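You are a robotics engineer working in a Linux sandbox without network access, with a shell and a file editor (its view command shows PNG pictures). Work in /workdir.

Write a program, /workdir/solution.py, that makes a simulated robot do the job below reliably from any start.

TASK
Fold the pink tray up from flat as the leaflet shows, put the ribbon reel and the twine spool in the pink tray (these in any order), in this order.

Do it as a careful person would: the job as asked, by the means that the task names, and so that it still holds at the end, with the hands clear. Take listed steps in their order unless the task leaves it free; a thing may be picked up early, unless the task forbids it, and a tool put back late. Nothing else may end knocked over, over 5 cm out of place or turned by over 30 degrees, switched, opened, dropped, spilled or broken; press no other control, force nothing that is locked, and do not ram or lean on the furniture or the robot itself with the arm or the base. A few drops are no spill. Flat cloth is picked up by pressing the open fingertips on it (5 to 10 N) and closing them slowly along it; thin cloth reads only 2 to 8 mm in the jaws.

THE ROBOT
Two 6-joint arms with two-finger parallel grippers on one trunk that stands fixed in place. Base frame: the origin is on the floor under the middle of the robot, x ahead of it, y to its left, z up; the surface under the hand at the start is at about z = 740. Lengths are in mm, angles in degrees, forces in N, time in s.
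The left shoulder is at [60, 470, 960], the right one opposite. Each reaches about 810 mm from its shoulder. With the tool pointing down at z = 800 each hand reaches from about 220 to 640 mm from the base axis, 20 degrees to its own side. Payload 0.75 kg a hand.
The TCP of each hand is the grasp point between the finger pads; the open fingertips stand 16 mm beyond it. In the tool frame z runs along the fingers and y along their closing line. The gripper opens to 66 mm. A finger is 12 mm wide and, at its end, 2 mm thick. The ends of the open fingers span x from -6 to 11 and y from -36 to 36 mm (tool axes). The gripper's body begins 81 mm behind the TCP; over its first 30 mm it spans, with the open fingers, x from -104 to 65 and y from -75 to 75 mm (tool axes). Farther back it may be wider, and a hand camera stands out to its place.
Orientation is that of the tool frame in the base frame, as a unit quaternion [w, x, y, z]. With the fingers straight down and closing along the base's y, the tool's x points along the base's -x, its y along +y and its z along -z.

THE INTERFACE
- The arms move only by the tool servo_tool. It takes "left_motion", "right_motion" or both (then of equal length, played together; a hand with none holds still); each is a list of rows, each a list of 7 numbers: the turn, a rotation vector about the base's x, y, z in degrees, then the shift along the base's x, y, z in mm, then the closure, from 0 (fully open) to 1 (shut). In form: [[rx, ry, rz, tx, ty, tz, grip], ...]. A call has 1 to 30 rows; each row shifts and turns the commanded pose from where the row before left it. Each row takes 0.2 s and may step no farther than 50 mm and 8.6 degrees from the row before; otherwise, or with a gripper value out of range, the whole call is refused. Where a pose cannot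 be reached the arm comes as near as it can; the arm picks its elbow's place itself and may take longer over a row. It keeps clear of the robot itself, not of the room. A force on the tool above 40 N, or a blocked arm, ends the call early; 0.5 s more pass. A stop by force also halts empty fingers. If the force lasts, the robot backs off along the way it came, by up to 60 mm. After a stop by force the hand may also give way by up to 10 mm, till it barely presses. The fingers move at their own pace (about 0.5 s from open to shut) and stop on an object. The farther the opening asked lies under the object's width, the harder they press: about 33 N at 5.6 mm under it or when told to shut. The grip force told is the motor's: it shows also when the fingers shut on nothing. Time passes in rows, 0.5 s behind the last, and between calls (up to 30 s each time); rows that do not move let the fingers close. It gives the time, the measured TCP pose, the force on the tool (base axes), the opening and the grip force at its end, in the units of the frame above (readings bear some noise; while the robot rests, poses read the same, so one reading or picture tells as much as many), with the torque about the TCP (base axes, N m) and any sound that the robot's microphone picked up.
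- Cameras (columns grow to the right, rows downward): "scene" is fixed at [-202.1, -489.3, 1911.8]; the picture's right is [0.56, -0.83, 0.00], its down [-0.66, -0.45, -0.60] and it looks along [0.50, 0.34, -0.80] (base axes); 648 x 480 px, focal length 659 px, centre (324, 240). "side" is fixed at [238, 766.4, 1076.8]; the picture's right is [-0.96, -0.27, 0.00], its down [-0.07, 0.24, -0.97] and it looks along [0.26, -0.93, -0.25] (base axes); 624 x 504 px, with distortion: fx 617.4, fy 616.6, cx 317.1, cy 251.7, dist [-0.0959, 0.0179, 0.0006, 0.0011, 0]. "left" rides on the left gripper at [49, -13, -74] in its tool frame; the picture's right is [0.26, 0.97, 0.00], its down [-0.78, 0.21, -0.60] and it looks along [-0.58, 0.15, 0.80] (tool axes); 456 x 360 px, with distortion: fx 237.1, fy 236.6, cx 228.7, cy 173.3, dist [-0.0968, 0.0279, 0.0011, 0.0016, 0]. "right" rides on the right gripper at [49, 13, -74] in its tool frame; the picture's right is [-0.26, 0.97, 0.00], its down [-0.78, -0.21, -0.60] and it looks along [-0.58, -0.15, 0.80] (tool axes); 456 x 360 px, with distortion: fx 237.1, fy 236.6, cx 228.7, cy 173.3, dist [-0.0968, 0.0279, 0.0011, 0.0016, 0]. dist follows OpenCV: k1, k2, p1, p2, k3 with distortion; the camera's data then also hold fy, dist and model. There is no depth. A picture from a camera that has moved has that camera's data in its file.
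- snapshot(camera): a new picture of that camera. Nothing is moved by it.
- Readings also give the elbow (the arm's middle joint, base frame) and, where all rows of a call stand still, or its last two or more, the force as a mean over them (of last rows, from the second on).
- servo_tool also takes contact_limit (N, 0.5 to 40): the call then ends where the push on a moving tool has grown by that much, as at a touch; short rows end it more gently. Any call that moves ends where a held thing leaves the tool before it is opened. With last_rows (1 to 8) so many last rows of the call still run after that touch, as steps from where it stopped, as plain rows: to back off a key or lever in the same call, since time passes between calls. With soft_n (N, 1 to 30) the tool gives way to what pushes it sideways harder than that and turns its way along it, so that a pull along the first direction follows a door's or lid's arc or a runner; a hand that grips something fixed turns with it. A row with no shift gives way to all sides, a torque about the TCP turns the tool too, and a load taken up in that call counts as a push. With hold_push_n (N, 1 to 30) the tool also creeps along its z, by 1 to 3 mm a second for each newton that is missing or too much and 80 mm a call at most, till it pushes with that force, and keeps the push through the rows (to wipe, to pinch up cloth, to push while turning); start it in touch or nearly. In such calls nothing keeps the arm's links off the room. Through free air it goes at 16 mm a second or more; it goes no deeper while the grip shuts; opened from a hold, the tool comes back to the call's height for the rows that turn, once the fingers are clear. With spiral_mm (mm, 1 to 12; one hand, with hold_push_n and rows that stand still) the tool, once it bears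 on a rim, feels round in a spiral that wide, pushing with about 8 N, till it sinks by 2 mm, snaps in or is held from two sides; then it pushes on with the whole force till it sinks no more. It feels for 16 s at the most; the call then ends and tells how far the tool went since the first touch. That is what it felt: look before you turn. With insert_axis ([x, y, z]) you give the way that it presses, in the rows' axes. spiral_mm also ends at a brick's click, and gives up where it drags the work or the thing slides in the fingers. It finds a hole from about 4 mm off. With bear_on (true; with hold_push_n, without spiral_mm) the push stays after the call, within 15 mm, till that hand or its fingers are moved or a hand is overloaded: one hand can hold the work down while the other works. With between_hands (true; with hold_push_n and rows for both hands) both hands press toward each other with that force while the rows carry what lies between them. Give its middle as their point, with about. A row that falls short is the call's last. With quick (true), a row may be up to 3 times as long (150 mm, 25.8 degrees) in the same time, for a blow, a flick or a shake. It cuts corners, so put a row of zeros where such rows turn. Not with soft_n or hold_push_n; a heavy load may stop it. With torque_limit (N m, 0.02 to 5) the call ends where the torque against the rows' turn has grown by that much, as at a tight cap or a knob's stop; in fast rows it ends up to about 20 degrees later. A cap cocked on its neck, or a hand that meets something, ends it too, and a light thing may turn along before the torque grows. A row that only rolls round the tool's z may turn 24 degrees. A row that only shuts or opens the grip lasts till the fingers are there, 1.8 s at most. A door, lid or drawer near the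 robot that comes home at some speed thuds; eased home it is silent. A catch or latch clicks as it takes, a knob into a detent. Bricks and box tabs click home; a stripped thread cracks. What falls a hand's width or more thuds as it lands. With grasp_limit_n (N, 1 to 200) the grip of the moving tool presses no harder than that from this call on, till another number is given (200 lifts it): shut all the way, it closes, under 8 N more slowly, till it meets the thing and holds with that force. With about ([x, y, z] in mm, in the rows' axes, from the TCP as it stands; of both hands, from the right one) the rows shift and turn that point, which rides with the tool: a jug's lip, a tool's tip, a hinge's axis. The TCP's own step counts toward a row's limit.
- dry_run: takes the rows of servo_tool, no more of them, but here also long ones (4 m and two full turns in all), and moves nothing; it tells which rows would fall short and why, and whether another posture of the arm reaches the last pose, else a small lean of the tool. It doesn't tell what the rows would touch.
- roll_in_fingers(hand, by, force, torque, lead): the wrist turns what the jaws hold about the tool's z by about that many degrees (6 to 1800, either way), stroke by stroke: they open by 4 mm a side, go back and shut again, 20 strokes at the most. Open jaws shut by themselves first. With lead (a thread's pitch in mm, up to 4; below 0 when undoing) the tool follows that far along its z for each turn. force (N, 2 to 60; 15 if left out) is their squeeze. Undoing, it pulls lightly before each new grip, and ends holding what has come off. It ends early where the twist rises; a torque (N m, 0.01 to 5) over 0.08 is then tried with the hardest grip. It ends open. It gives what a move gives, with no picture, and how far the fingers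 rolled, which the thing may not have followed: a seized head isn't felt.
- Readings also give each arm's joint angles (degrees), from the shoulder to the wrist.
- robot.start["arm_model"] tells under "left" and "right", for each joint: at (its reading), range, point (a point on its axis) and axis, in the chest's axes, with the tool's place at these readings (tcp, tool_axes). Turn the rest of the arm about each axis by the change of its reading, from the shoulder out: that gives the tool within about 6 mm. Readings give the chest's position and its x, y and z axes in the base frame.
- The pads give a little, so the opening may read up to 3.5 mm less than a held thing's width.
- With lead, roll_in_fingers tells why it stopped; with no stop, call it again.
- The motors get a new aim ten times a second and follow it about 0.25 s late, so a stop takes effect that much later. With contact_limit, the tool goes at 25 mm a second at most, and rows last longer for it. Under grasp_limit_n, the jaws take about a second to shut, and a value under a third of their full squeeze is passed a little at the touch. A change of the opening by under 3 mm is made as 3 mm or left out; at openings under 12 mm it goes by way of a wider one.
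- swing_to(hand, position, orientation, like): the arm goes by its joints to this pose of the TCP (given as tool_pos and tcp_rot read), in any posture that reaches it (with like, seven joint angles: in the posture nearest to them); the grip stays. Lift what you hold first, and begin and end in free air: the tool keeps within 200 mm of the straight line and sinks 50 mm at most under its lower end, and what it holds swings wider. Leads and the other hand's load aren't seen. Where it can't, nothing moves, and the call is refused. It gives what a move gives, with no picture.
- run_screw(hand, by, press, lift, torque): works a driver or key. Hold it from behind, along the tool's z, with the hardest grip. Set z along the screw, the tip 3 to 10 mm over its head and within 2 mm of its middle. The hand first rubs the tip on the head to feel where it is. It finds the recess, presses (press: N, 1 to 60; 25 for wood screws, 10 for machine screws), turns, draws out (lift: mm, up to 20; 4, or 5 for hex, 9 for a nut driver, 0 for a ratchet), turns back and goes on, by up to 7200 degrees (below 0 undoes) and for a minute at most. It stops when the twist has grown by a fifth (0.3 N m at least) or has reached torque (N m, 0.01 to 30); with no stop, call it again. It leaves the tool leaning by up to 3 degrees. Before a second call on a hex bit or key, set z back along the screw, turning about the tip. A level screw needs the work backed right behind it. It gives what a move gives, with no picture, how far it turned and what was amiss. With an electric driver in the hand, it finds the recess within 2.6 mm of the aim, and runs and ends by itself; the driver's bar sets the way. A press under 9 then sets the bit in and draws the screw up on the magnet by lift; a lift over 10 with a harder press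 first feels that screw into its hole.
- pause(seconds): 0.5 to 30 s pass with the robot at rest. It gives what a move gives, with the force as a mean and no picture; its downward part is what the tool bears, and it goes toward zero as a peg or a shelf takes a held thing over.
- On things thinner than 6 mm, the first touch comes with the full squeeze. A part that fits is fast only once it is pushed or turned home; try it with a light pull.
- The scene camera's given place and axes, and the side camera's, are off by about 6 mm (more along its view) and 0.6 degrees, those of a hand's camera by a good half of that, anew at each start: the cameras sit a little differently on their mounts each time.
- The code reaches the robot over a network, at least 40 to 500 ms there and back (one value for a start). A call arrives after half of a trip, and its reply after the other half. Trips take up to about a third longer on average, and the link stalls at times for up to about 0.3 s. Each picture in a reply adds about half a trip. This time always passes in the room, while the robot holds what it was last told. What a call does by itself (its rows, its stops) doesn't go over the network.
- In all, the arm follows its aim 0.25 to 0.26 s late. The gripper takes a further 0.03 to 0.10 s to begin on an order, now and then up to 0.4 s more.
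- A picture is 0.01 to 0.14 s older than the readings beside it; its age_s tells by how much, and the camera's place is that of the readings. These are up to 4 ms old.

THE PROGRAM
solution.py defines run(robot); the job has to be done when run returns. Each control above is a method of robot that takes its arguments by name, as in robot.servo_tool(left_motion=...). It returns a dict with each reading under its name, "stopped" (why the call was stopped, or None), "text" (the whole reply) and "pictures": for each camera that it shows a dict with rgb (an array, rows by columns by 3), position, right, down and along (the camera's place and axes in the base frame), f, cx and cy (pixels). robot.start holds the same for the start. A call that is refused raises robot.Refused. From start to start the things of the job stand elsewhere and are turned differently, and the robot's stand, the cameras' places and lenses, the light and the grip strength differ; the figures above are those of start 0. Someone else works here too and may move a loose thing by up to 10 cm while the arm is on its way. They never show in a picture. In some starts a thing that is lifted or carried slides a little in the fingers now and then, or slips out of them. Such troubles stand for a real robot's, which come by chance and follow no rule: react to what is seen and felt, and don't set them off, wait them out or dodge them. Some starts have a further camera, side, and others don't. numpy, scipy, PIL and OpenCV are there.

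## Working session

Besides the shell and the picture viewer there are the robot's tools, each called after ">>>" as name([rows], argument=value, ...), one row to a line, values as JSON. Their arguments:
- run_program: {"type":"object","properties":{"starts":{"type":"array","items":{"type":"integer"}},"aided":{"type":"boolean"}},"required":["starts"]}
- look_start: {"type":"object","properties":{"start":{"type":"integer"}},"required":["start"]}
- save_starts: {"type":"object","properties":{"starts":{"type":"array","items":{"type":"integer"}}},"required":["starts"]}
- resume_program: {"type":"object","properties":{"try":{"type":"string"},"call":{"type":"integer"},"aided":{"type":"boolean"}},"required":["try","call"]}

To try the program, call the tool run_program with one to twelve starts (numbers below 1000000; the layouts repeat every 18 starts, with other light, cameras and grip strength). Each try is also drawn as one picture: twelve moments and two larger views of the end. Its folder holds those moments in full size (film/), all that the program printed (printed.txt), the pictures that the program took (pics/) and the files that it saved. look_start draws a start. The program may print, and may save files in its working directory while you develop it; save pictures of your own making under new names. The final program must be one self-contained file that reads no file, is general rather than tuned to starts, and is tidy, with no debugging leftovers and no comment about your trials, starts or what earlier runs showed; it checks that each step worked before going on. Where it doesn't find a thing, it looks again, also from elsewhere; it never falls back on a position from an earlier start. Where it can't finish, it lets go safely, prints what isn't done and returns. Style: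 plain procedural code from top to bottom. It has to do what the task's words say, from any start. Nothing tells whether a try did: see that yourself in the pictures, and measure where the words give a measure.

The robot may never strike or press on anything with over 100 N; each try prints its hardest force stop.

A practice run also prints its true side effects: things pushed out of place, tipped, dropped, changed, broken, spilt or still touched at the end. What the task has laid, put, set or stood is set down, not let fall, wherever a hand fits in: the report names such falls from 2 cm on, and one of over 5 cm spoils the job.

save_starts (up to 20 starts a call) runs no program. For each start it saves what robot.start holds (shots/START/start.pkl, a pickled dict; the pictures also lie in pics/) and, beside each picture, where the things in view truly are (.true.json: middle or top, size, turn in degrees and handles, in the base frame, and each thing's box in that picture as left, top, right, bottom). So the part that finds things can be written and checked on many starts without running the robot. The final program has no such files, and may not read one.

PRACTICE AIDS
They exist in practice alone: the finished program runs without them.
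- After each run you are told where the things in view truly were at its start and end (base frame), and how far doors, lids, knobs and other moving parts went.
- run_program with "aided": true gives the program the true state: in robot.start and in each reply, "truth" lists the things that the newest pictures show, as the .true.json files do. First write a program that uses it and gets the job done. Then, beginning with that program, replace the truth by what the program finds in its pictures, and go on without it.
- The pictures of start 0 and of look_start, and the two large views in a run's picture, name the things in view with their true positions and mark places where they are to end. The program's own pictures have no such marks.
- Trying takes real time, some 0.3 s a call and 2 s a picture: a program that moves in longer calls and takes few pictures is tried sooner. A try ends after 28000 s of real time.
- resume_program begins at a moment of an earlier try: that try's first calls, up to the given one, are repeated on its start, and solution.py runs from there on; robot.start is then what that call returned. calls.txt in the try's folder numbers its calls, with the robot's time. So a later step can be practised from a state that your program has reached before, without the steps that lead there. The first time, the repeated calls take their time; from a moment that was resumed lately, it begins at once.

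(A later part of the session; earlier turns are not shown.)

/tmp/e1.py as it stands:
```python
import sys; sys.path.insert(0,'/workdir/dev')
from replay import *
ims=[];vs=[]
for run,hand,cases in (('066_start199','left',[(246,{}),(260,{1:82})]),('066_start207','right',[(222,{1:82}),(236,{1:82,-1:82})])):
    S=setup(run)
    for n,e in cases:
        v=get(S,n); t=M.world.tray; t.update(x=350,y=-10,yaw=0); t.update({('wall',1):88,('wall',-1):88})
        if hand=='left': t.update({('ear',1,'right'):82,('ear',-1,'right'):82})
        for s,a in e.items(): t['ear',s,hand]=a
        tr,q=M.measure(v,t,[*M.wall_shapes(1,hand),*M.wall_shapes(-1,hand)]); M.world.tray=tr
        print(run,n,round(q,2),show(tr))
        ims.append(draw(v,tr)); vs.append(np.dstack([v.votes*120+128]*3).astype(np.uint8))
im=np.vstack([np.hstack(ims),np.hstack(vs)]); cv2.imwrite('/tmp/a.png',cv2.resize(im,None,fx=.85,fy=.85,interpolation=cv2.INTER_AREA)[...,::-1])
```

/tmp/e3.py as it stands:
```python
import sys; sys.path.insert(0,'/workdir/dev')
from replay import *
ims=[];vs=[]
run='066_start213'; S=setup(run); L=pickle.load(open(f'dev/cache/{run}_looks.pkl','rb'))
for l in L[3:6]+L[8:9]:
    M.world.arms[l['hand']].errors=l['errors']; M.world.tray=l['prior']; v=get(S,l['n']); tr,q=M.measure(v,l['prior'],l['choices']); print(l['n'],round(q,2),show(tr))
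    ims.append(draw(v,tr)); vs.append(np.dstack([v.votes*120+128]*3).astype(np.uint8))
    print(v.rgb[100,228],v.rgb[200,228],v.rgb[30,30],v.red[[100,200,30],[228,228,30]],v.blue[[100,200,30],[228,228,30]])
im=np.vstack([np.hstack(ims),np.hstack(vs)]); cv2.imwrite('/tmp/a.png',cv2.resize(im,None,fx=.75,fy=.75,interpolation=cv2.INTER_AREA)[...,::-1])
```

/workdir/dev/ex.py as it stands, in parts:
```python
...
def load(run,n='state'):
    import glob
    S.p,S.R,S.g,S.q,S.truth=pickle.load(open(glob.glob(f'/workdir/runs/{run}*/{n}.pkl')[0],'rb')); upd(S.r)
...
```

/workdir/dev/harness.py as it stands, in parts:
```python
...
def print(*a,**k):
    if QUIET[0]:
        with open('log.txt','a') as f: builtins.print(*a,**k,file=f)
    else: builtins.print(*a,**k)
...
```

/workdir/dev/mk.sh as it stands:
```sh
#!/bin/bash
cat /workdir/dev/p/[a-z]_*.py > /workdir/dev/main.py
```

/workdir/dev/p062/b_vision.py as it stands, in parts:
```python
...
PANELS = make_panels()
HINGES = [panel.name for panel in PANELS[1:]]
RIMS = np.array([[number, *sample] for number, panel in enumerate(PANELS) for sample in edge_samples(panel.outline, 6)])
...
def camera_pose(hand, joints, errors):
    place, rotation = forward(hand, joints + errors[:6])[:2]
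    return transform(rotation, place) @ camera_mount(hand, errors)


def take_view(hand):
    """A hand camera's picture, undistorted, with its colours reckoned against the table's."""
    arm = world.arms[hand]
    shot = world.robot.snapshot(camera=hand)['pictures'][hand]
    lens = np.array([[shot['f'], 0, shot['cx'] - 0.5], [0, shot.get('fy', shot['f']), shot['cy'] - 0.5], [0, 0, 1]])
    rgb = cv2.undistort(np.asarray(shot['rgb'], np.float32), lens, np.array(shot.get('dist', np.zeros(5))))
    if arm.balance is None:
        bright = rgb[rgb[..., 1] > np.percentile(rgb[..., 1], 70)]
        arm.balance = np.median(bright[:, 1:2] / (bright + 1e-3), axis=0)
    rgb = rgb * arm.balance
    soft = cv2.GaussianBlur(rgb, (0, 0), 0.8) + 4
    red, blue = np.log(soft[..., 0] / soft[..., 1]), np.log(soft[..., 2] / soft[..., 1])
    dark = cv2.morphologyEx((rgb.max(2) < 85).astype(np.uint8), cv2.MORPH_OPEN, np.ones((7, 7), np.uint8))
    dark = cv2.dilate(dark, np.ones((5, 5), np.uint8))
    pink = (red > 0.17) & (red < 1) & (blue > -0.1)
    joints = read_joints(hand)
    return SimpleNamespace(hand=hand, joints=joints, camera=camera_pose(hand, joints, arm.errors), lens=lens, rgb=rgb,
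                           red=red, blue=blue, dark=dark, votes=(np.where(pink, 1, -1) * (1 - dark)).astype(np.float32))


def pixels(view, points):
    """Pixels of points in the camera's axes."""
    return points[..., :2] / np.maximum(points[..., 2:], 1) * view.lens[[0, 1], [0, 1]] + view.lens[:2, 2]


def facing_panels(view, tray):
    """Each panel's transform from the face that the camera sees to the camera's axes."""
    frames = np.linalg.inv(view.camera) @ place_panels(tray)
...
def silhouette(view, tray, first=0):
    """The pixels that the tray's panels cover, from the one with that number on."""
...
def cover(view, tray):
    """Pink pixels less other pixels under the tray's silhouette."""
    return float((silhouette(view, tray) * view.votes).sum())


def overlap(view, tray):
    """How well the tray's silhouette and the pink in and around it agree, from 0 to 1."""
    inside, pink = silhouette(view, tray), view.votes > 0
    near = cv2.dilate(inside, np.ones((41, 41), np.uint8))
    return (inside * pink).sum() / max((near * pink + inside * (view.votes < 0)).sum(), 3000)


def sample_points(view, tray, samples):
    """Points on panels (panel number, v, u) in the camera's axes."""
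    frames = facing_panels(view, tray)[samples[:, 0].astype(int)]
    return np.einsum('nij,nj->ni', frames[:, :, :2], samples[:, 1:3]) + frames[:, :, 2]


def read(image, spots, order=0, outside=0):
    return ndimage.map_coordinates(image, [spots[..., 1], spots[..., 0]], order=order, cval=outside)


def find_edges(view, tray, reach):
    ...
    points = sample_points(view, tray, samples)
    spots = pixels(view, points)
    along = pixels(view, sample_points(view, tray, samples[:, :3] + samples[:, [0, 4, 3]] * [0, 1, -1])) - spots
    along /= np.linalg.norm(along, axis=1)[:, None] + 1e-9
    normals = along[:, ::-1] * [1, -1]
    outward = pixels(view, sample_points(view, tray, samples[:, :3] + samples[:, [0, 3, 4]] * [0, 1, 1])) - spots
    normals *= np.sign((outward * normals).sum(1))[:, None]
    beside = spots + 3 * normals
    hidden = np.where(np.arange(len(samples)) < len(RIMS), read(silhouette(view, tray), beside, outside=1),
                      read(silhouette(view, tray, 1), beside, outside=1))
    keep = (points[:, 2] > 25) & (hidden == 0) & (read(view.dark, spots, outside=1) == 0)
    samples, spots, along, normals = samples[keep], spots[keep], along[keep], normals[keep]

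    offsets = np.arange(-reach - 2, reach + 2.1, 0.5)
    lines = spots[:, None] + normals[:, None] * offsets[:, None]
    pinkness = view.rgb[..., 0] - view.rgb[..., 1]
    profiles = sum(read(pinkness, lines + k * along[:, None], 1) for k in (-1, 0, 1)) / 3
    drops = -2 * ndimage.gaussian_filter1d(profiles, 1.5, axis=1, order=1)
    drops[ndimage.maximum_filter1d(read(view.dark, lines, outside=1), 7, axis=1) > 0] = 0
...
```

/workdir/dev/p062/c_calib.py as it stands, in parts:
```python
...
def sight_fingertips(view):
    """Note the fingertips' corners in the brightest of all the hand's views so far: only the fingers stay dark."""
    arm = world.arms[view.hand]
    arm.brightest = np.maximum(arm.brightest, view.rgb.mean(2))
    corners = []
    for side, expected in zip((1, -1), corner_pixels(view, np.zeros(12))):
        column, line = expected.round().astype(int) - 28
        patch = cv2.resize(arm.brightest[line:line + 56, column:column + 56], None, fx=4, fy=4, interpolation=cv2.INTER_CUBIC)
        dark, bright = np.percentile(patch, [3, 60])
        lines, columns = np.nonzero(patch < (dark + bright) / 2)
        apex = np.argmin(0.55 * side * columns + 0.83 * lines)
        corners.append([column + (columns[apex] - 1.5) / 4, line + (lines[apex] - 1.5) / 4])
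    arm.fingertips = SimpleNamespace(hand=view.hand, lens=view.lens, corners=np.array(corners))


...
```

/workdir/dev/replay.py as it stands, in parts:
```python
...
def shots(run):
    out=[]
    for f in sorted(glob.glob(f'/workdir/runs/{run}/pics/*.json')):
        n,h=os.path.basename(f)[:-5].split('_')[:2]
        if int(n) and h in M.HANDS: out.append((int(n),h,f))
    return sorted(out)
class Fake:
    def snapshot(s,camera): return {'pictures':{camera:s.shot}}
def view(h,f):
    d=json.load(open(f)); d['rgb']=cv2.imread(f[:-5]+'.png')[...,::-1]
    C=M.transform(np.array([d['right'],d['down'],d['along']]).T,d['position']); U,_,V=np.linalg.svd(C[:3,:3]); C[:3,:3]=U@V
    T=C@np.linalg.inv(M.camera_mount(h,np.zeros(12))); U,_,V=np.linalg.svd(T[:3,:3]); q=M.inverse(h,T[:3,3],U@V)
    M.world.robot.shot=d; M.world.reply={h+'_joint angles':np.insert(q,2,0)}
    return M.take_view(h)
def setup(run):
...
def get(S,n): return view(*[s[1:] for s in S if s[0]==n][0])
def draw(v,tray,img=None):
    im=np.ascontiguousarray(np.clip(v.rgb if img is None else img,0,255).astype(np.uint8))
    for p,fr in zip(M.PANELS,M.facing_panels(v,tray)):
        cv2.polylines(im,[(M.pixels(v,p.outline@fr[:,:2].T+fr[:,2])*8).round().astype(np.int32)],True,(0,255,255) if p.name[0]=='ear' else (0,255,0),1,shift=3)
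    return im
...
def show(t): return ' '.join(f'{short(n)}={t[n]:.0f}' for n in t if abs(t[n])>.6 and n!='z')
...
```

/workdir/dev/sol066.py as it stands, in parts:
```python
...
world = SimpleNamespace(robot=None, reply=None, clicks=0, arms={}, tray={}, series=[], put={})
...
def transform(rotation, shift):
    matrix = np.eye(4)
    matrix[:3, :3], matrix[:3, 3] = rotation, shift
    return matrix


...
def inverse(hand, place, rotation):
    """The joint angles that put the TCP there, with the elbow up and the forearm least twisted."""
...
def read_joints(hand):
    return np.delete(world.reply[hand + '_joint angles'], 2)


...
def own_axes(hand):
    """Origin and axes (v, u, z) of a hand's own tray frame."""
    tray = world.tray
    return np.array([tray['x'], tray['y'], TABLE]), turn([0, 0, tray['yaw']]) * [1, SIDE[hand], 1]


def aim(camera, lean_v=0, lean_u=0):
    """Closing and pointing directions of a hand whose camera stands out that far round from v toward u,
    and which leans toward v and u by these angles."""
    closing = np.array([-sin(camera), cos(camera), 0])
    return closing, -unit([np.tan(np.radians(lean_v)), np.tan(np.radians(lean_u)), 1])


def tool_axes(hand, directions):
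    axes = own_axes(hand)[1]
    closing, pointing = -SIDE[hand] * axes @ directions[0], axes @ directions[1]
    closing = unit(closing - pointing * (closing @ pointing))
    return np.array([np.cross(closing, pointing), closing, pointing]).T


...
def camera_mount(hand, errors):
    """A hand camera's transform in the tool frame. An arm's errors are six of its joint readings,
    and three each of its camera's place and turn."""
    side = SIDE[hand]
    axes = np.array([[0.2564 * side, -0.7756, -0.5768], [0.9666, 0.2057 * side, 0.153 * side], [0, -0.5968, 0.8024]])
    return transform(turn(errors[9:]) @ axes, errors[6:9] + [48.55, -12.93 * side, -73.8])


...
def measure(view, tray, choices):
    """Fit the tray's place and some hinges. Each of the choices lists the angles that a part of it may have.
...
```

View /tmp/a.png

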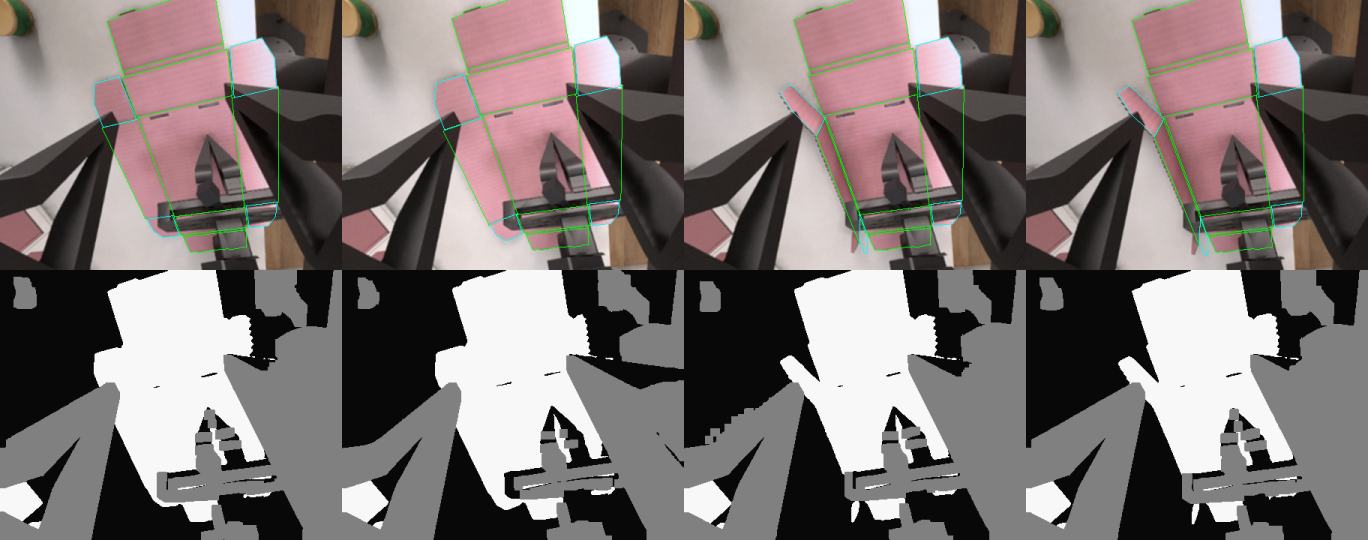

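```bash
cd /workdir && cat > dev/ed.py <<'EOF'
def sub(f,a,b,n=1):
    p='/workdir/dev/p/'+f; s=open(p).read(); assert s.count(a)>=1,(f,a); assert n==0 or s.count(a)==n,(f,a,s.count(a)); open(p,'w').write(s.replace(a,b))
def func(f,name,text):
    """replace a whole function"""
    p='/workdir/dev/p/'+f; s=open(p).read(); i=s.index(f'def {name}('); j=s.find('\n\n\n',i); j=len(s) if j<0 else j+1
    open(p,'w').write(s[:i]+text.strip('\n')+'\n'+s[j:])
EOF
python3 - <<'EOF'
import sys; sys.path.insert(0,'dev')
from ed import *
func('b_vision.py','take_view','''
def take_view(hand):
    """A hand camera's picture, undistorted, with its colours reckoned against the table's. Each pixel votes for the
    tray where it is pink and against it where it is not. The fingers, which stay dark in all views, and other black
    things hide what lies behind them; glossy and glaring spots tell little."""
    arm = world.arms[hand]
    shot = world.robot.snapshot(camera=hand)['pictures'][hand]
    lens = np.array([[shot['f'], 0, shot['cx'] - 0.5], [0, shot.get('fy', shot['f']), shot['cy'] - 0.5], [0, 0, 1]])
    rgb = cv2.undistort(np.asarray(shot['rgb'], np.float32), lens, np.array(shot.get('dist', np.zeros(5))))
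    glare = rgb[..., 0] > 245
    if arm.balance is None:
        bright = rgb[rgb[..., 1] > np.percentile(rgb[..., 1], 70)]
        arm.balance = np.median(bright[:, 1:2] / (bright + 1e-3), axis=0)
    rgb = rgb * arm.balance
    if len(world.series) < 2:
        arm.brightest = np.maximum(arm.brightest, rgb.mean(2))
    soft = cv2.GaussianBlur(rgb, (0, 0), 0.8) + 4
    red, blue = np.log(soft[..., 0] / soft[..., 1]), np.log(soft[..., 2] / soft[..., 1])
    pink = (red > 0.17) & (red < 1) & (blue > -0.1) & (soft[..., 0] - soft[..., 1] > 13)
    black = (arm.brightest < 0.55 * np.median(arm.brightest)) | (rgb.max(2) < 85) & ~pink
    hidden = cv2.dilate(cv2.morphologyEx(black.astype(np.uint8), cv2.MORPH_OPEN, np.ones((7, 7))), np.ones((5, 5)))
    glossy = (red > 0.08) & (red < 1) & (blue > -0.03)
    votes = np.select([hidden > 0, pink, glossy, glare], [0, 1, 0, -0.3], -1).astype(np.float32)
    joints = read_joints(hand)
    return SimpleNamespace(hand=hand, joints=joints, camera=camera_pose(hand, joints, arm.errors), lens=lens, rgb=rgb,
                           red=red, blue=blue, hidden=hidden, votes=votes)
''')
sub('b_vision.py','view.dark','view.hidden',0); sub('e_things.py','view.dark','view.hidden',0)
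sub('b_vision.py','''    hidden = np.where(np.arange(len(samples)) < len(RIMS), read(silhouette(view, tray), beside, outside=1),
                      read(silhouette(view, tray, 1), beside, outside=1))
    keep = (points[:, 2] > 25) & (hidden == 0) &''','''    covered = np.where(np.arange(len(samples)) < len(RIMS), read(silhouette(view, tray), beside, outside=1),
                       read(silhouette(view, tray, 1), beside, outside=1))
    keep = (points[:, 2] > 25) & (covered == 0) &''')
sub('b_vision.py','inside * (view.votes < 0))','inside * np.maximum(-view.votes, 0))')
sub('c_calib.py','''    arm.brightest = np.maximum(arm.brightest, view.rgb.mean(2))
''','')
EOF
dev/mk.sh; sed -i 's/^        for h,v in pickle.load(open(cache,.rb.)).items(): vars(M.world.arms\[h\]).update(v)$/&\n        M.world.series=[0,0]/' dev/replay.py
python3 /tmp/e3.py; cp /tmp/a.png /tmp/b.png; python3 /tmp/e1.py; python3 - <<'EOF'
import cv2,numpy as np
a,b=cv2.imread('/tmp/a.png'),cv2.imread('/tmp/b.png'); a=cv2.resize(a,b.shape[1::-1],interpolation=cv2.INTER_AREA)
cv2.imwrite('/tmp/a.png',np.vstack([a,b[b.shape[0]//2:]]))
EOF
```

```text
110 1.01 x=335 y=-21
[202.11 143.45 154.55] [182.99 128.   131.65] [29.83 49.95 29.97] [ 0.33  0.35 -0.46] [ 0.07  0.04 -0.46]
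124 1.0 x=336 y=-22 wf=17
[224.08 159.74 171.8 ] [201.06 141.   148.42] [34.25 55.63 34.09] [ 0.33  0.35 -0.45] [ 0.07  0.05 -0.46]
140 0.99 x=336 y=-21 yaw=-1 wf=91 efR=-26
[213.28 149.88 162.12] [172.48 116.   122.58] [34.01 55.37 33.82] [ 0.35  0.39 -0.45] [ 0.08  0.05 -0.45]
170 0.99 x=339 y=-21 wf=90 efR=-27
[204.99 144.41 155.64] [170.6  113.09 120.4 ] [29.25 50.38 30.04] [ 0.34  0.39 -0.49] [ 0.07  0.05 -0.46]
066_start199 246 1.08 x=353 y=-11 wf=84 wn=84 efL=-34 enL=-30 efR=82 enR=82
066_start199 260 1.08 x=353 y=-11 wf=81 wn=84 efL=-34 enL=-29 efR=82 enR=82
066_start207 222 1.04 x=353 y=-10 wf=84 wn=91 efR=84 enR=-32
066_start207 236 1.04 x=353 y=-11 wf=83 wn=84 efR=80 enR=92
```

View /tmp/a.png

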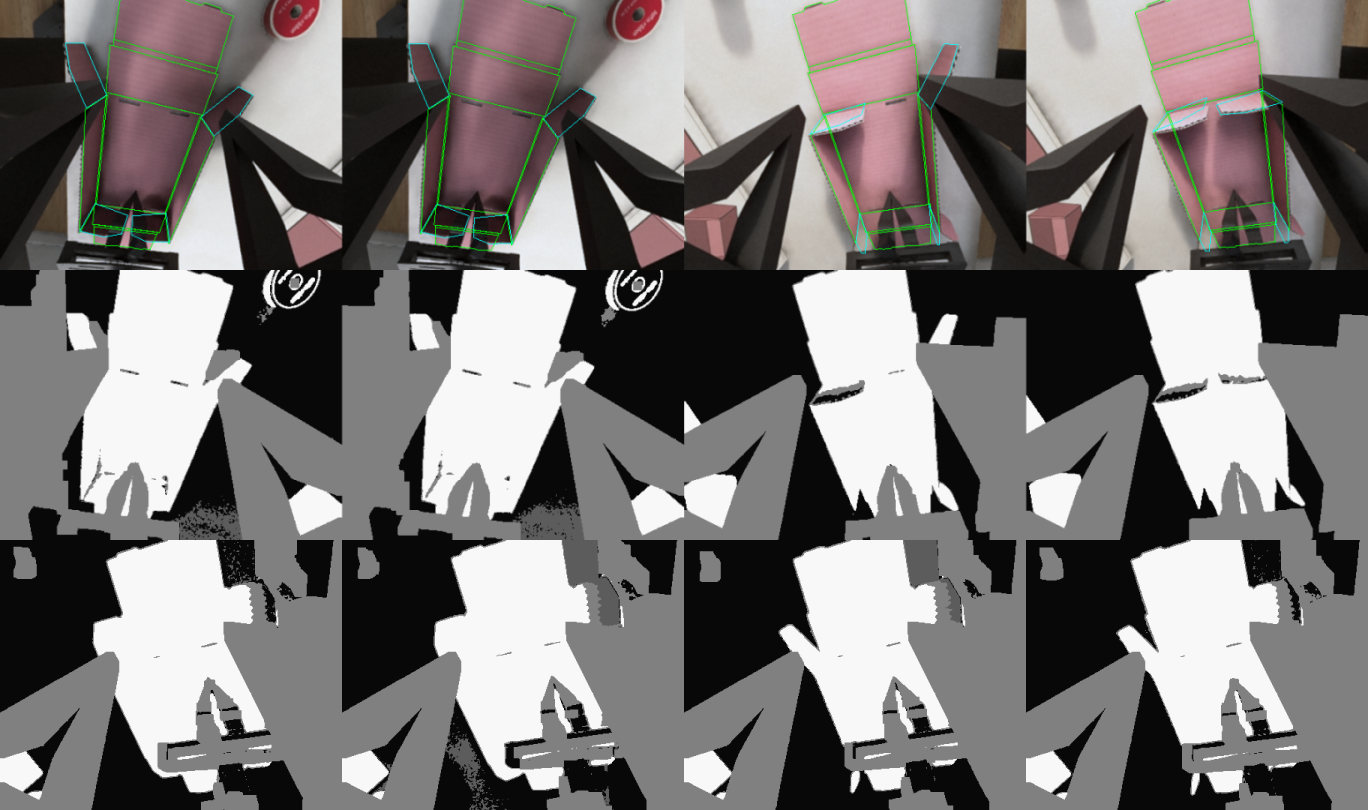

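```bash
cd /workdir && sed -i 's/glare = rgb\[..., 0\] > 245/glare = rgb[..., 0] > 235/' dev/p/b_vision.py && dev/mk.sh && cat > /tmp/e4.py <<'EOF'
import sys; sys.path.insert(0,'/workdir/dev')
from replay import *
run=sys.argv[1]; S=setup(run); L=pickle.load(open(f'dev/cache/{run}_looks.pkl','rb')); out=[]
tr0=M.trace_ear; M.trace_ear=lambda v,t,n:t[n]
for l in [l for l in L if l['by']=='fold_ears'][:7]:
    h=l['hand']; M.world.arms[h].errors=l['errors']; M.world.tray=l['prior']; v=get(S,l['n']); tr,q=M.measure(v,l['prior'],l['choices'])
    out.append((run,l['n'],h,v,tr,q,l['got']))
pickle.dump(out,open(f'/tmp/ears_{run}.pkl','wb'))
EOF
ls -d runs/066_* | xargs -n1 basename | OMP_NUM_THREADS=1 xargs -P2 -n1 python3 /tmp/e4.py
cat > /tmp/e5.py <<'EOF'
import sys; sys.path.insert(0,'/workdir/dev')
from replay import *
def trace(view,tray,name):
    closed=cv2.morphologyEx(view.red,cv2.MORPH_CLOSE,np.ones((9,9)))
    grey=cv2.GaussianBlur((closed-view.red)/(np.maximum(closed,0)+0.1),(0,0),1.2)*(1-view.hidden)
    number=M.HINGES.index(name)+1
    edge=np.insert(np.linspace(*M.PANELS[number].outline[1:3],12)[3:],0,number,axis=1)
    c={a:max(np.percentile(M.read(grey,M.pixels(view,M.sample_points(view,{**tray,name:a},edge))+(0,d),1),35) for d in (-3,0,3)) for a in range(10,130,2)}
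    a=max(c,key=c.get); return a,c[a],max(v for k,v in c.items() if abs(k-a)>20)
for f in sorted(glob.glob('/tmp/ears_*.pkl')):
    s=f[-7:-4]
    for run,n,h,v,tr,q,got in pickle.load(open(f,'rb')):
        s+=' |'
        for side in (1,-1):
            name=('ear',side,h); gain=max(M.cover(v,{**tr,name:a}) for a in range(-70,1,4))-M.cover(v,{**tr,name:90})
            a,c,c2=trace(v,tr,name); s+=f' {tr[name]:.0f},{gain:.0f},{a}:{c*100:.0f}/{c2*100:.0f}'
    print(s)
EOF
python3 /tmp/e5.py
```

```text
198 | -28,1092,26:2/1 -32,714,64:2/1 | 76,-354,92:42/4 -32,782,72:2/1 | 92,-406,92:43/4 80,-28,86:43/0 | -29,1243,38:3/2 -32,991,114:1/1 | 80,-332,94:42/7 -32,1012,114:1/1 | 97,-358,88:43/7 80,-3,94:46/1
199 | -33,1370,94:2/2 -29,1019,68:4/2 | 79,-487,92:31/3 -29,1045,116:3/2 | 87,-581,94:32/4 80,-131,92:44/2 | -34,1175,36:4/3 -30,1350,108:1/1 | -34,1147,44:3/2 -30,1301,124:1/1 | -34,1232,42:4/2 80,-243,90:37/1
200 | -24,1234,126:1/1 -34,887,62:2/1 | 84,-479,86:39/5 -34,899,102:1/1 | 87,-482,76:41/3 80,-877,84:8/1 | -24,1602,54:4/3 -34,1277,102:1/1 | 80,-432,94:45/7 -34,1314,100:2/1 | 92,-222,94:44/10 80,-594,88:43/2
201 | -21,1751,64:1/1 -39,778,10:0/0 | 80,-194,88:25/3 -41,718,10:0/0 | 92,-226,90:23/2 80,-164,10:0/0 | -22,1321,44:4/2 -34,868,114:1/1 | 81,-431,86:43/5 -34,872,126:2/1 | 80,-402,86:44/5 80,-216,92:52/1
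202 | -28,1510,22:2/2 -29,1039,66:2/2 | 83,-473,92:42/3 -29,1054,68:2/2 | 93,-674,88:44/6 80,-841,88:47/2 | -29,1553,42:1/1 -29,1202,108:1/0 | 81,-522,94:41/3 -29,1307,126:0/0 | 93,-576,90:41/3 80,-674,94:48/0
203 | -28,1390,26:1/1 -37,778,66:2/1 | 80,-531,86:44/6 -37,780,126:1/1 | 92,-526,92:43/2 80,-26,86:36/0 | -28,1382,52:3/1 -37,1276,102:1/0 | 80,-443,88:42/4 -38,1293,114:1/0 | 92,-559,90:44/4 80,-50,94:46/1
205 | -24,1216,28:1/1 -32,771,118:1/0 | 80,-378,88:42/4 -32,761,122:1/0 | 88,-438,88:42/5 80,-93,88:30/1 | -24,1529,60:4/3 -32,1032,120:2/0 | 80,-514,88:42/5 -33,1062,114:1/0 | 92,-570,90:43/6 80,-71,120:0/0
206 | -22,1399,28:1/1 -30,946,96:0/0 | 80,-175,94:19/2 -31,950,102:1/1 | 92,-188,88:17/2 80,0,88:32/1 | -23,1590,58:2/1 -32,1052,106:0/0 | 80,-471,88:48/5 -31,1086,108:1/0 | 93,-472,90:47/7 80,3,88:35/0
207 | -20,1292,26:2/1 -32,836,66:1/1 | 79,-396,92:24/9 -32,789,118:1/1 | 80,-488,94:23/5 80,-703,92:22/1 | 80,-448,104:16/6 92,-406,92:24/2 | 80,-399,106:15/6 88,-485,86:22/2 | 80,-400,108:13/7 88,-604,86:28/2 | 80,-366,100:15/8 88,-480,86:27/2
212 | -20,1286,116:2/1 -26,931,116:2/1 | 80,-391,94:43/5 -26,935,116:2/2 | 93,-486,88:44/6 80,-312,92:45/1 | -20,1716,54:4/3 -26,1292,92:1/1 | 84,-496,88:42/6 -26,1351,110:1/1 | 92,-495,94:43/5 80,-692,92:46/2
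213 | -27,1482,30:1/1 -32,871,102:1/1 | 80,-530,94:25/2 -32,972,96:1/0 | 92,-529,88:30/3 80,-62,90:20/0 | -27,1490,42:3/2 -33,927,124:1/0 | 76,-467,94:38/7 -32,900,120:0/0 | 88,-485,96:35/5 80,-49,88:4/0
215 | -26,1373,28:1/1 -25,824,92:1/1 | 80,-480,88:46/2 -25,847,114:1/1 | 88,-468,88:45/4 80,-25,88:27/0 | -27,1524,42:3/2 -25,1136,124:1/1 | 81,-563,96:40/7 -25,1192,124:1/1 | 97,-541,96:41/7 80,-54,92:13/1
```

```bash
cd /workdir && cat > /tmp/e6.py <<'EOF'
import sys; sys.path.insert(0,'/workdir/dev')
from replay import *
ims=[];gs=[]
for r,i in (('201',2),('205',5),('200',2),('213',5),('215',5)):
    run,n,h,v,tr,q,got=pickle.load(open(f'/tmp/ears_066_start{r}.pkl','rb'))[i]
    closed=cv2.morphologyEx(v.red,cv2.MORPH_CLOSE,np.ones((9,9)))
    grey=cv2.GaussianBlur((closed-v.red)/(np.maximum(closed,0)+0.1),(0,0),1.2)*(1-v.hidden)
    c=(slice(80,220),slice(110,370)); print(show(tr))
    ims.append(np.vstack([np.clip(v.rgb,0,255).astype(np.uint8)[c],draw(v,tr,np.dstack([grey*400+v.hidden*60]*3))[c]]))
cv2.imwrite('/tmp/a.png',cv2.resize(np.hstack(ims),None,fx=1.15,fy=1.15)[...,::-1])
EOF
python3 /tmp/e6.py
```

```text
x=354 y=-9 wf=83 wn=63 efR=92 enR=80
x=352 y=-12 wf=81 wn=85 efL=92 enL=80 efR=92 enR=90
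x=353 y=-12 wf=83 wn=83 efR=87 enR=80
x=352 y=-9 yaw=-1 wf=80 wn=85 efL=88 enL=80 efR=94 enR=90
x=352 y=-9 wf=81 wn=84 efL=97 enL=80 efR=92 enR=92
```

View /tmp/a.png

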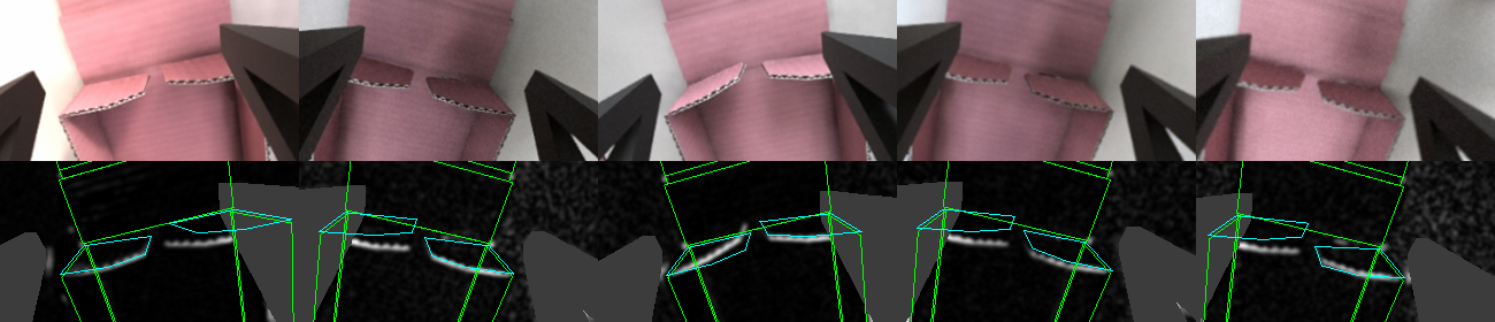

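```bash
cd /workdir && cat > /tmp/e7.py <<'EOF'
import sys; sys.path.insert(0,'/workdir/dev')
from replay import *
cams=[]
for d in sorted(glob.glob('runs/066_*')):
    S=setup(d[5:])
    for h in M.HANDS:
        a=M.world.arms[h]; v=get(S,[s[0] for s in S if s[1]==h][0])
        cams.append((h,a.errors.copy(),cv2.dilate((a.brightest<.55*np.median(a.brightest)).astype(np.uint8),np.ones((9,9))),v.lens))
t={**dict.fromkeys(M.HINGES,0),'x':350,'y':-10,'z':740,'pitch':0,'roll':0,'yaw':0,('wall',1):85,('wall',-1):85}; M.world.tray=t
def vis(post):
    o=[]
    for h,e,mask,lens in cams:
        org,A=M.own_axes(h); R=M.tool_axes(h,M.aim(*post[1])); p=org+A@post[0]-R@[4,0,16.5]
        v=NS(camera=M.transform(R,p)@M.camera_mount(h,e),lens=lens); r=[]
        def seen(name,pts,tr): return 1-M.read(mask,M.pixels(v,M.sample_points(v,tr,np.insert(pts,0,M.HINGES.index(name)+1,axis=1))),outside=1).mean()
        for s in (1,-1):
            w=('wall',s); r.append(seen(w,np.linspace(*M.PANELS[M.HINGES.index(w)+1].outline[1:3],20),t))
            n=('ear',s,h); ol=M.PANELS[M.HINGES.index(n)+1].outline
            r.append(seen(n,np.linspace(*ol[1:3],12)[3:],{**t,n:90}))
            r.append(seen(n,np.array([a+(b-a)*k for a,b in zip(np.linspace(ol[0],ol[4],8),np.linspace(ol[1],ol[3],8)) for k in (0,.25,.5,.75,1)]),{**t,n:-30}))
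        r.append(seen(('inner',h),np.linspace((60,230),(-60,230),12),t))
        o.append(r)
    return np.mean(o,0),np.min(o,0)
print('far wall, in, out; near wall, in, out; flap end')
for post in [((0,160,140),(90,0,-10)),((-12,160,140),(90,0,-10)),((-20,160,160),(90,0,-10)),((-12,160,175),(90,0,-10)),((-20,160,175),(90,0,-10)),((-20,160,200),(90,0,-10)),((-15,148,140),(90,0,0)),((-15,150,170),(90,0,0)),((-15,130,140),(90,0,0)),((-15,190,160),(90,0,-10)),((-15,170,170),(90,0,0))]:
    m,lo=vis(post); print(post,m.round(1),lo.round(1))
EOF
python3 /tmp/e7.py
```

```text
far wall, in, out; near wall, in, out; flap end
((0, 160, 140), (90, 0, -10)) [1.  1.  0.8 0.7 0.7 0.5 0.8] [1.  1.  0.7 0.6 0.6 0.4 0.4]
((-12, 160, 140), (90, 0, -10)) [1.  1.  0.6 0.9 1.  0.5 0.8] [1.  1.  0.5 0.8 0.9 0.4 0.5]
((-20, 160, 160), (90, 0, -10)) [0.9 1.  0.7 1.  1.  0.8 0.9] [0.9 0.9 0.5 1.  1.  0.6 0.7]
((-12, 160, 175), (90, 0, -10)) [1.  1.  0.9 0.9 1.  0.7 0.9] [1.  1.  0.8 0.8 0.9 0.6 0.7]
((-20, 160, 175), (90, 0, -10)) [1.  1.  0.8 1.  1.  0.9 0.9] [0.9 1.  0.6 1.  1.  0.7 0.7]
((-20, 160, 200), (90, 0, -10)) [1. 1. 1. 1. 1. 1. 1.] [1.  1.  0.9 1.  1.  0.8 0.8]
((-15, 148, 140), (90, 0, 0)) [0.8 0.7 0.9 0.8 1.  0.9 0.5] [0.8 0.6 0.9 0.8 0.9 0.9 0. ]
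((-15, 150, 170), (90, 0, 0)) [0.9 1.  1.  0.9 1.  1.  0.5] [0.8 1.  1.  0.8 1.  1.  0. ]
((-15, 130, 140), (90, 0, 0)) [0.8 1.  1.  0.8 1.  0.8 0.5] [0.8 1.  1.  0.7 1.  0.8 0. ]
((-15, 190, 160), (90, 0, -10)) [1.  1.  0.5 1.  1.  0.4 1. ] [1.  1.  0.4 1.  1.  0.3 1. ]
((-15, 170, 170), (90, 0, 0)) [1.  1.  0.9 0.9 1.  0.9 0.6] [0.9 1.  0.9 0.8 1.  0.8 0.1]
```

```bash
cd /workdir && for f in runs/062_*/printed.txt; do python3 - $f <<'EOF'
import sys,re
s=''; click=''
for l in open(sys.argv[1]):
    if 'heard' in l: click='*'*l.count('click')
    m=re.match(r' (latch_end|press_end) t',l)
    if m:
        H=re.search(r'\|([lr]) ',l).group(1).upper(); g=lambda k:(re.search(rf' {k}=(-?\d+)',l) or [0,'0'])[1]
        s+=f" {m.group(1)[0]}{H}{click}:{g('t'+H)}/{g('i'+H)}"; click=''
print(sys.argv[1][14:-12],s)
EOF
done
```

```text
10  lL**:80/99 pL:91/89 lR**:80/99 pR:90/89
105  lL**:80/99 pL:91/88 lR:70/109 lR:75/104 lR**:80/100 pR:90/90
108  lL**:80/99 pL:90/89 lR**:80/99 pR:92/88
11  lL**:80/99 pL:90/90 lR**:80/99 pR:91/88
12  lL**:80/99 pL:91/89 lR**:81/98 pR:90/89
13  lL**:80/99 pL:91/88 lR**:80/99 pR:91/89
16  lL:69/109 lL**:80/99 pL:90/89 lR**:80/99 pR:90/89
3  lL**:80/99 pL:90/89 lR**:80/99 pR:90/90
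5  lL:80/100 pL**:90/89 lR:79/100 pR**:90/89
6  lL**:82/98 pL:91/88 lR**:81/98 pR:91/89
7  lL**:80/99 pL:91/89 lR**:80/99 pR:90/90
9  lL**:80/99 pL:91/88 lR**:80/99 pR:90/89
```

```bash
cd /workdir && python3 - <<'EOF'
import sys; sys.path.insert(0,'/workdir/dev')
from replay import *
for r in ('206','201'):
    run='066_start'+r; S=shots(run); seg=open(f'runs/{run}/calls.txt').read().split('\n'); t=[l.split()[:2] for l in seg if 'snapshot' in l]
    print(r,[(s[0],s[1][0],c[0],c[1]) for s,c in zip(S,t)][54:68])
    for l in pickle.load(open(f'dev/cache/{run}_looks.pkl','rb'))[-5:]: print('  ',l['n'],l['tries'],l['by'],l['ok'],show(l['got']))
EOF
```

```text
206 [(375, 'r', '329', '683.8'), (381, 'r', '335', '694.8'), (383, 'r', '337', '697.1'), (395, 'r', '348', '720.0'), (433, 'r', '385', '775.4'), (440, 'r', '392', '791.4'), (451, 'l', '402', '809.2'), (453, 'l', '404', '813.0'), (455, 'l', '406', '816.2'), (458, 'l', '409', '819.0'), (462, 'l', '413', '823.4'), (464, 'l', '415', '824.9'), (470, 'r', '421', '831.3'), (480, 'l', '430', '850.3')]
   381 1 stand_walls True x=350 y=-11 wf=92 wn=88 oL=90 tL=90 iL=90 efL=94 enL=92 oR=1 tR=-3 iR=-2 efR=94 enR=92
   383 1 raise_flap True x=348 y=-11 wf=92 wn=88 oL=90 tL=90 iL=90 efL=94 enL=92 tR=-1 efR=94 enR=92
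   395 1 raise_flap True x=348 y=-11 wf=92 wn=88 oL=90 tL=90 iL=90 efL=94 enL=92 oR=10 tR=-7 iR=6 efR=94 enR=92
   433 1 end_stands True x=351 y=-12 wf=92 wn=88 oL=90 tL=90 iL=90 efL=94 enL=92 oR=89 tR=90 iR=90 efR=94 enR=92
   440 1 put_thing False x=351 y=-12 wf=92 wn=88 oL=90 tL=90 iL=90 efL=94 enL=92 oR=90 tR=90 iR=90 efR=94 enR=92
201 [(380, 'l', '332', '771.9'), (391, 'r', '342', '793.2'), (394, 'r', '345', '798.8'), (400, 'r', '351', '811.3'), (402, 'r', '353', '814.3'), (414, 'r', '364', '840.2'), (446, 'r', '395', '894.5'), (456, 'l', '405', '916.1'), (458, 'l', '407', '920.3'), (461, 'l', '410', '924.7'), (466, 'l', '414', '930.4'), (468, 'l', '416', '932.5'), (474, 'r', '422', '940.7'), (483, 'l', '431', '961.2')]
   400 1 stand_walls True x=353 y=-11 wf=90 wn=89 oL=90 tL=90 iL=90 efL=80 enL=90 oR=2 tR=-6 efR=92 enR=90
   402 1 raise_flap True x=353 y=-11 wf=90 wn=89 oL=90 tL=90 iL=90 efL=80 enL=90 tR=-1 efR=92 enR=90
   414 1 raise_flap True x=353 y=-10 wf=90 wn=89 oL=90 tL=90 iL=90 efL=80 enL=90 oR=11 tR=-2 efR=92 enR=90
   446 1 end_stands True x=354 y=-13 yaw=1 wf=90 wn=89 oL=90 tL=90 iL=90 efL=80 enL=90 oR=72 tR=91 iR=90 efR=92 enR=90
   456 1 end_stands False x=354 y=-13 yaw=1 wf=90 wn=89 oL=90 tL=90 iL=90 efL=80 enL=90 oR=72 tR=91 iR=90 efR=92 enR=90
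```

```bash
cd /workdir && cat > /tmp/e8.py <<'EOF'
exec(open('/tmp/e7.py').read().split('t={**')[0])
t={**dict.fromkeys(M.HINGES,90),'x':350,'y':-10,'z':740,'pitch':0,'roll':0,'yaw':0}; M.world.tray=t
def obs(post):
    o=[]
    for h,e,mask,lens in cams[::3]:
        org,A=M.own_axes(h); R=M.tool_axes(h,M.aim(*post[1])); p=org+A@post[0]-R@[4,0,16.5]; q=M.inverse(h,p,R)
        v=NS(camera=M.transform(R,p)@M.camera_mount(h,e),lens=lens,votes=mask); s0=M.silhouette(v,t)
        o.append([min(((s0!=M.silhouette(v,{**t,('outer',h):a,'y':t['y']+d}))&(mask==0)).sum() for d in range(-12,13,2)) for a in (82,74)]+[(s0*(1-mask)).sum()])
    return np.mean(o,0).round(),q.round()
for post in [((0,160,140),(90,0,-10)),((-18,160,190),(90,0,-10)),((-15,85,150),(90,0,-10)),((-15,60,170),(90,0,-10)),((-15,40,190),(90,0,-20)),((-40,180,135),(180,0,10)),((-40,110,135),(180,0,0)),((-30,90,150),(180,0,0)),((0,70,160),(180,10,0))]:
    print(post,*obs(post))
EOF
python3 /tmp/e8.py
```

```text
((0, 160, 140), (90, 0, -10)) [   93.   186. 25483.] [ 50.  23.  90.  -7.  74. -38.]
((-18, 160, 190), (90, 0, -10)) [  102.   243. 18499.] [ 51.  18.  89.  -6.  81. -37.]
((-15, 85, 150), (90, 0, -10)) [  879.  1973. 31834.] [ 57.  32.  73.  -6.  83. -32.]
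((-15, 60, 170), (90, 0, -10)) [  878.  2368. 31766.] [ 58.  36.  63.  -5.  90. -31.]Traceback (most recent call last):
  File "/tmp/e8.py", line 11, in <module>
    print(post,*obs(post))
                ~~~^^^^^^
  File "/tmp/e8.py", line 6, in obs
    org,A=M.own_axes(h); R=M.tool_axes(h,M.aim(*post[1])); p=org+A@post[0]-R@[4,0,16.5]; q=M.inverse(h,p,R)
                                                                                           ~~~~~~~~~^^^^^^^
  File "/workdir/dev/main.py", line 113, in inverse
    raise Trouble(f'the {hand} hand cannot reach {place.round()}')
main.Trouble: the left hand cannot reach [335.  21. 944.]
```

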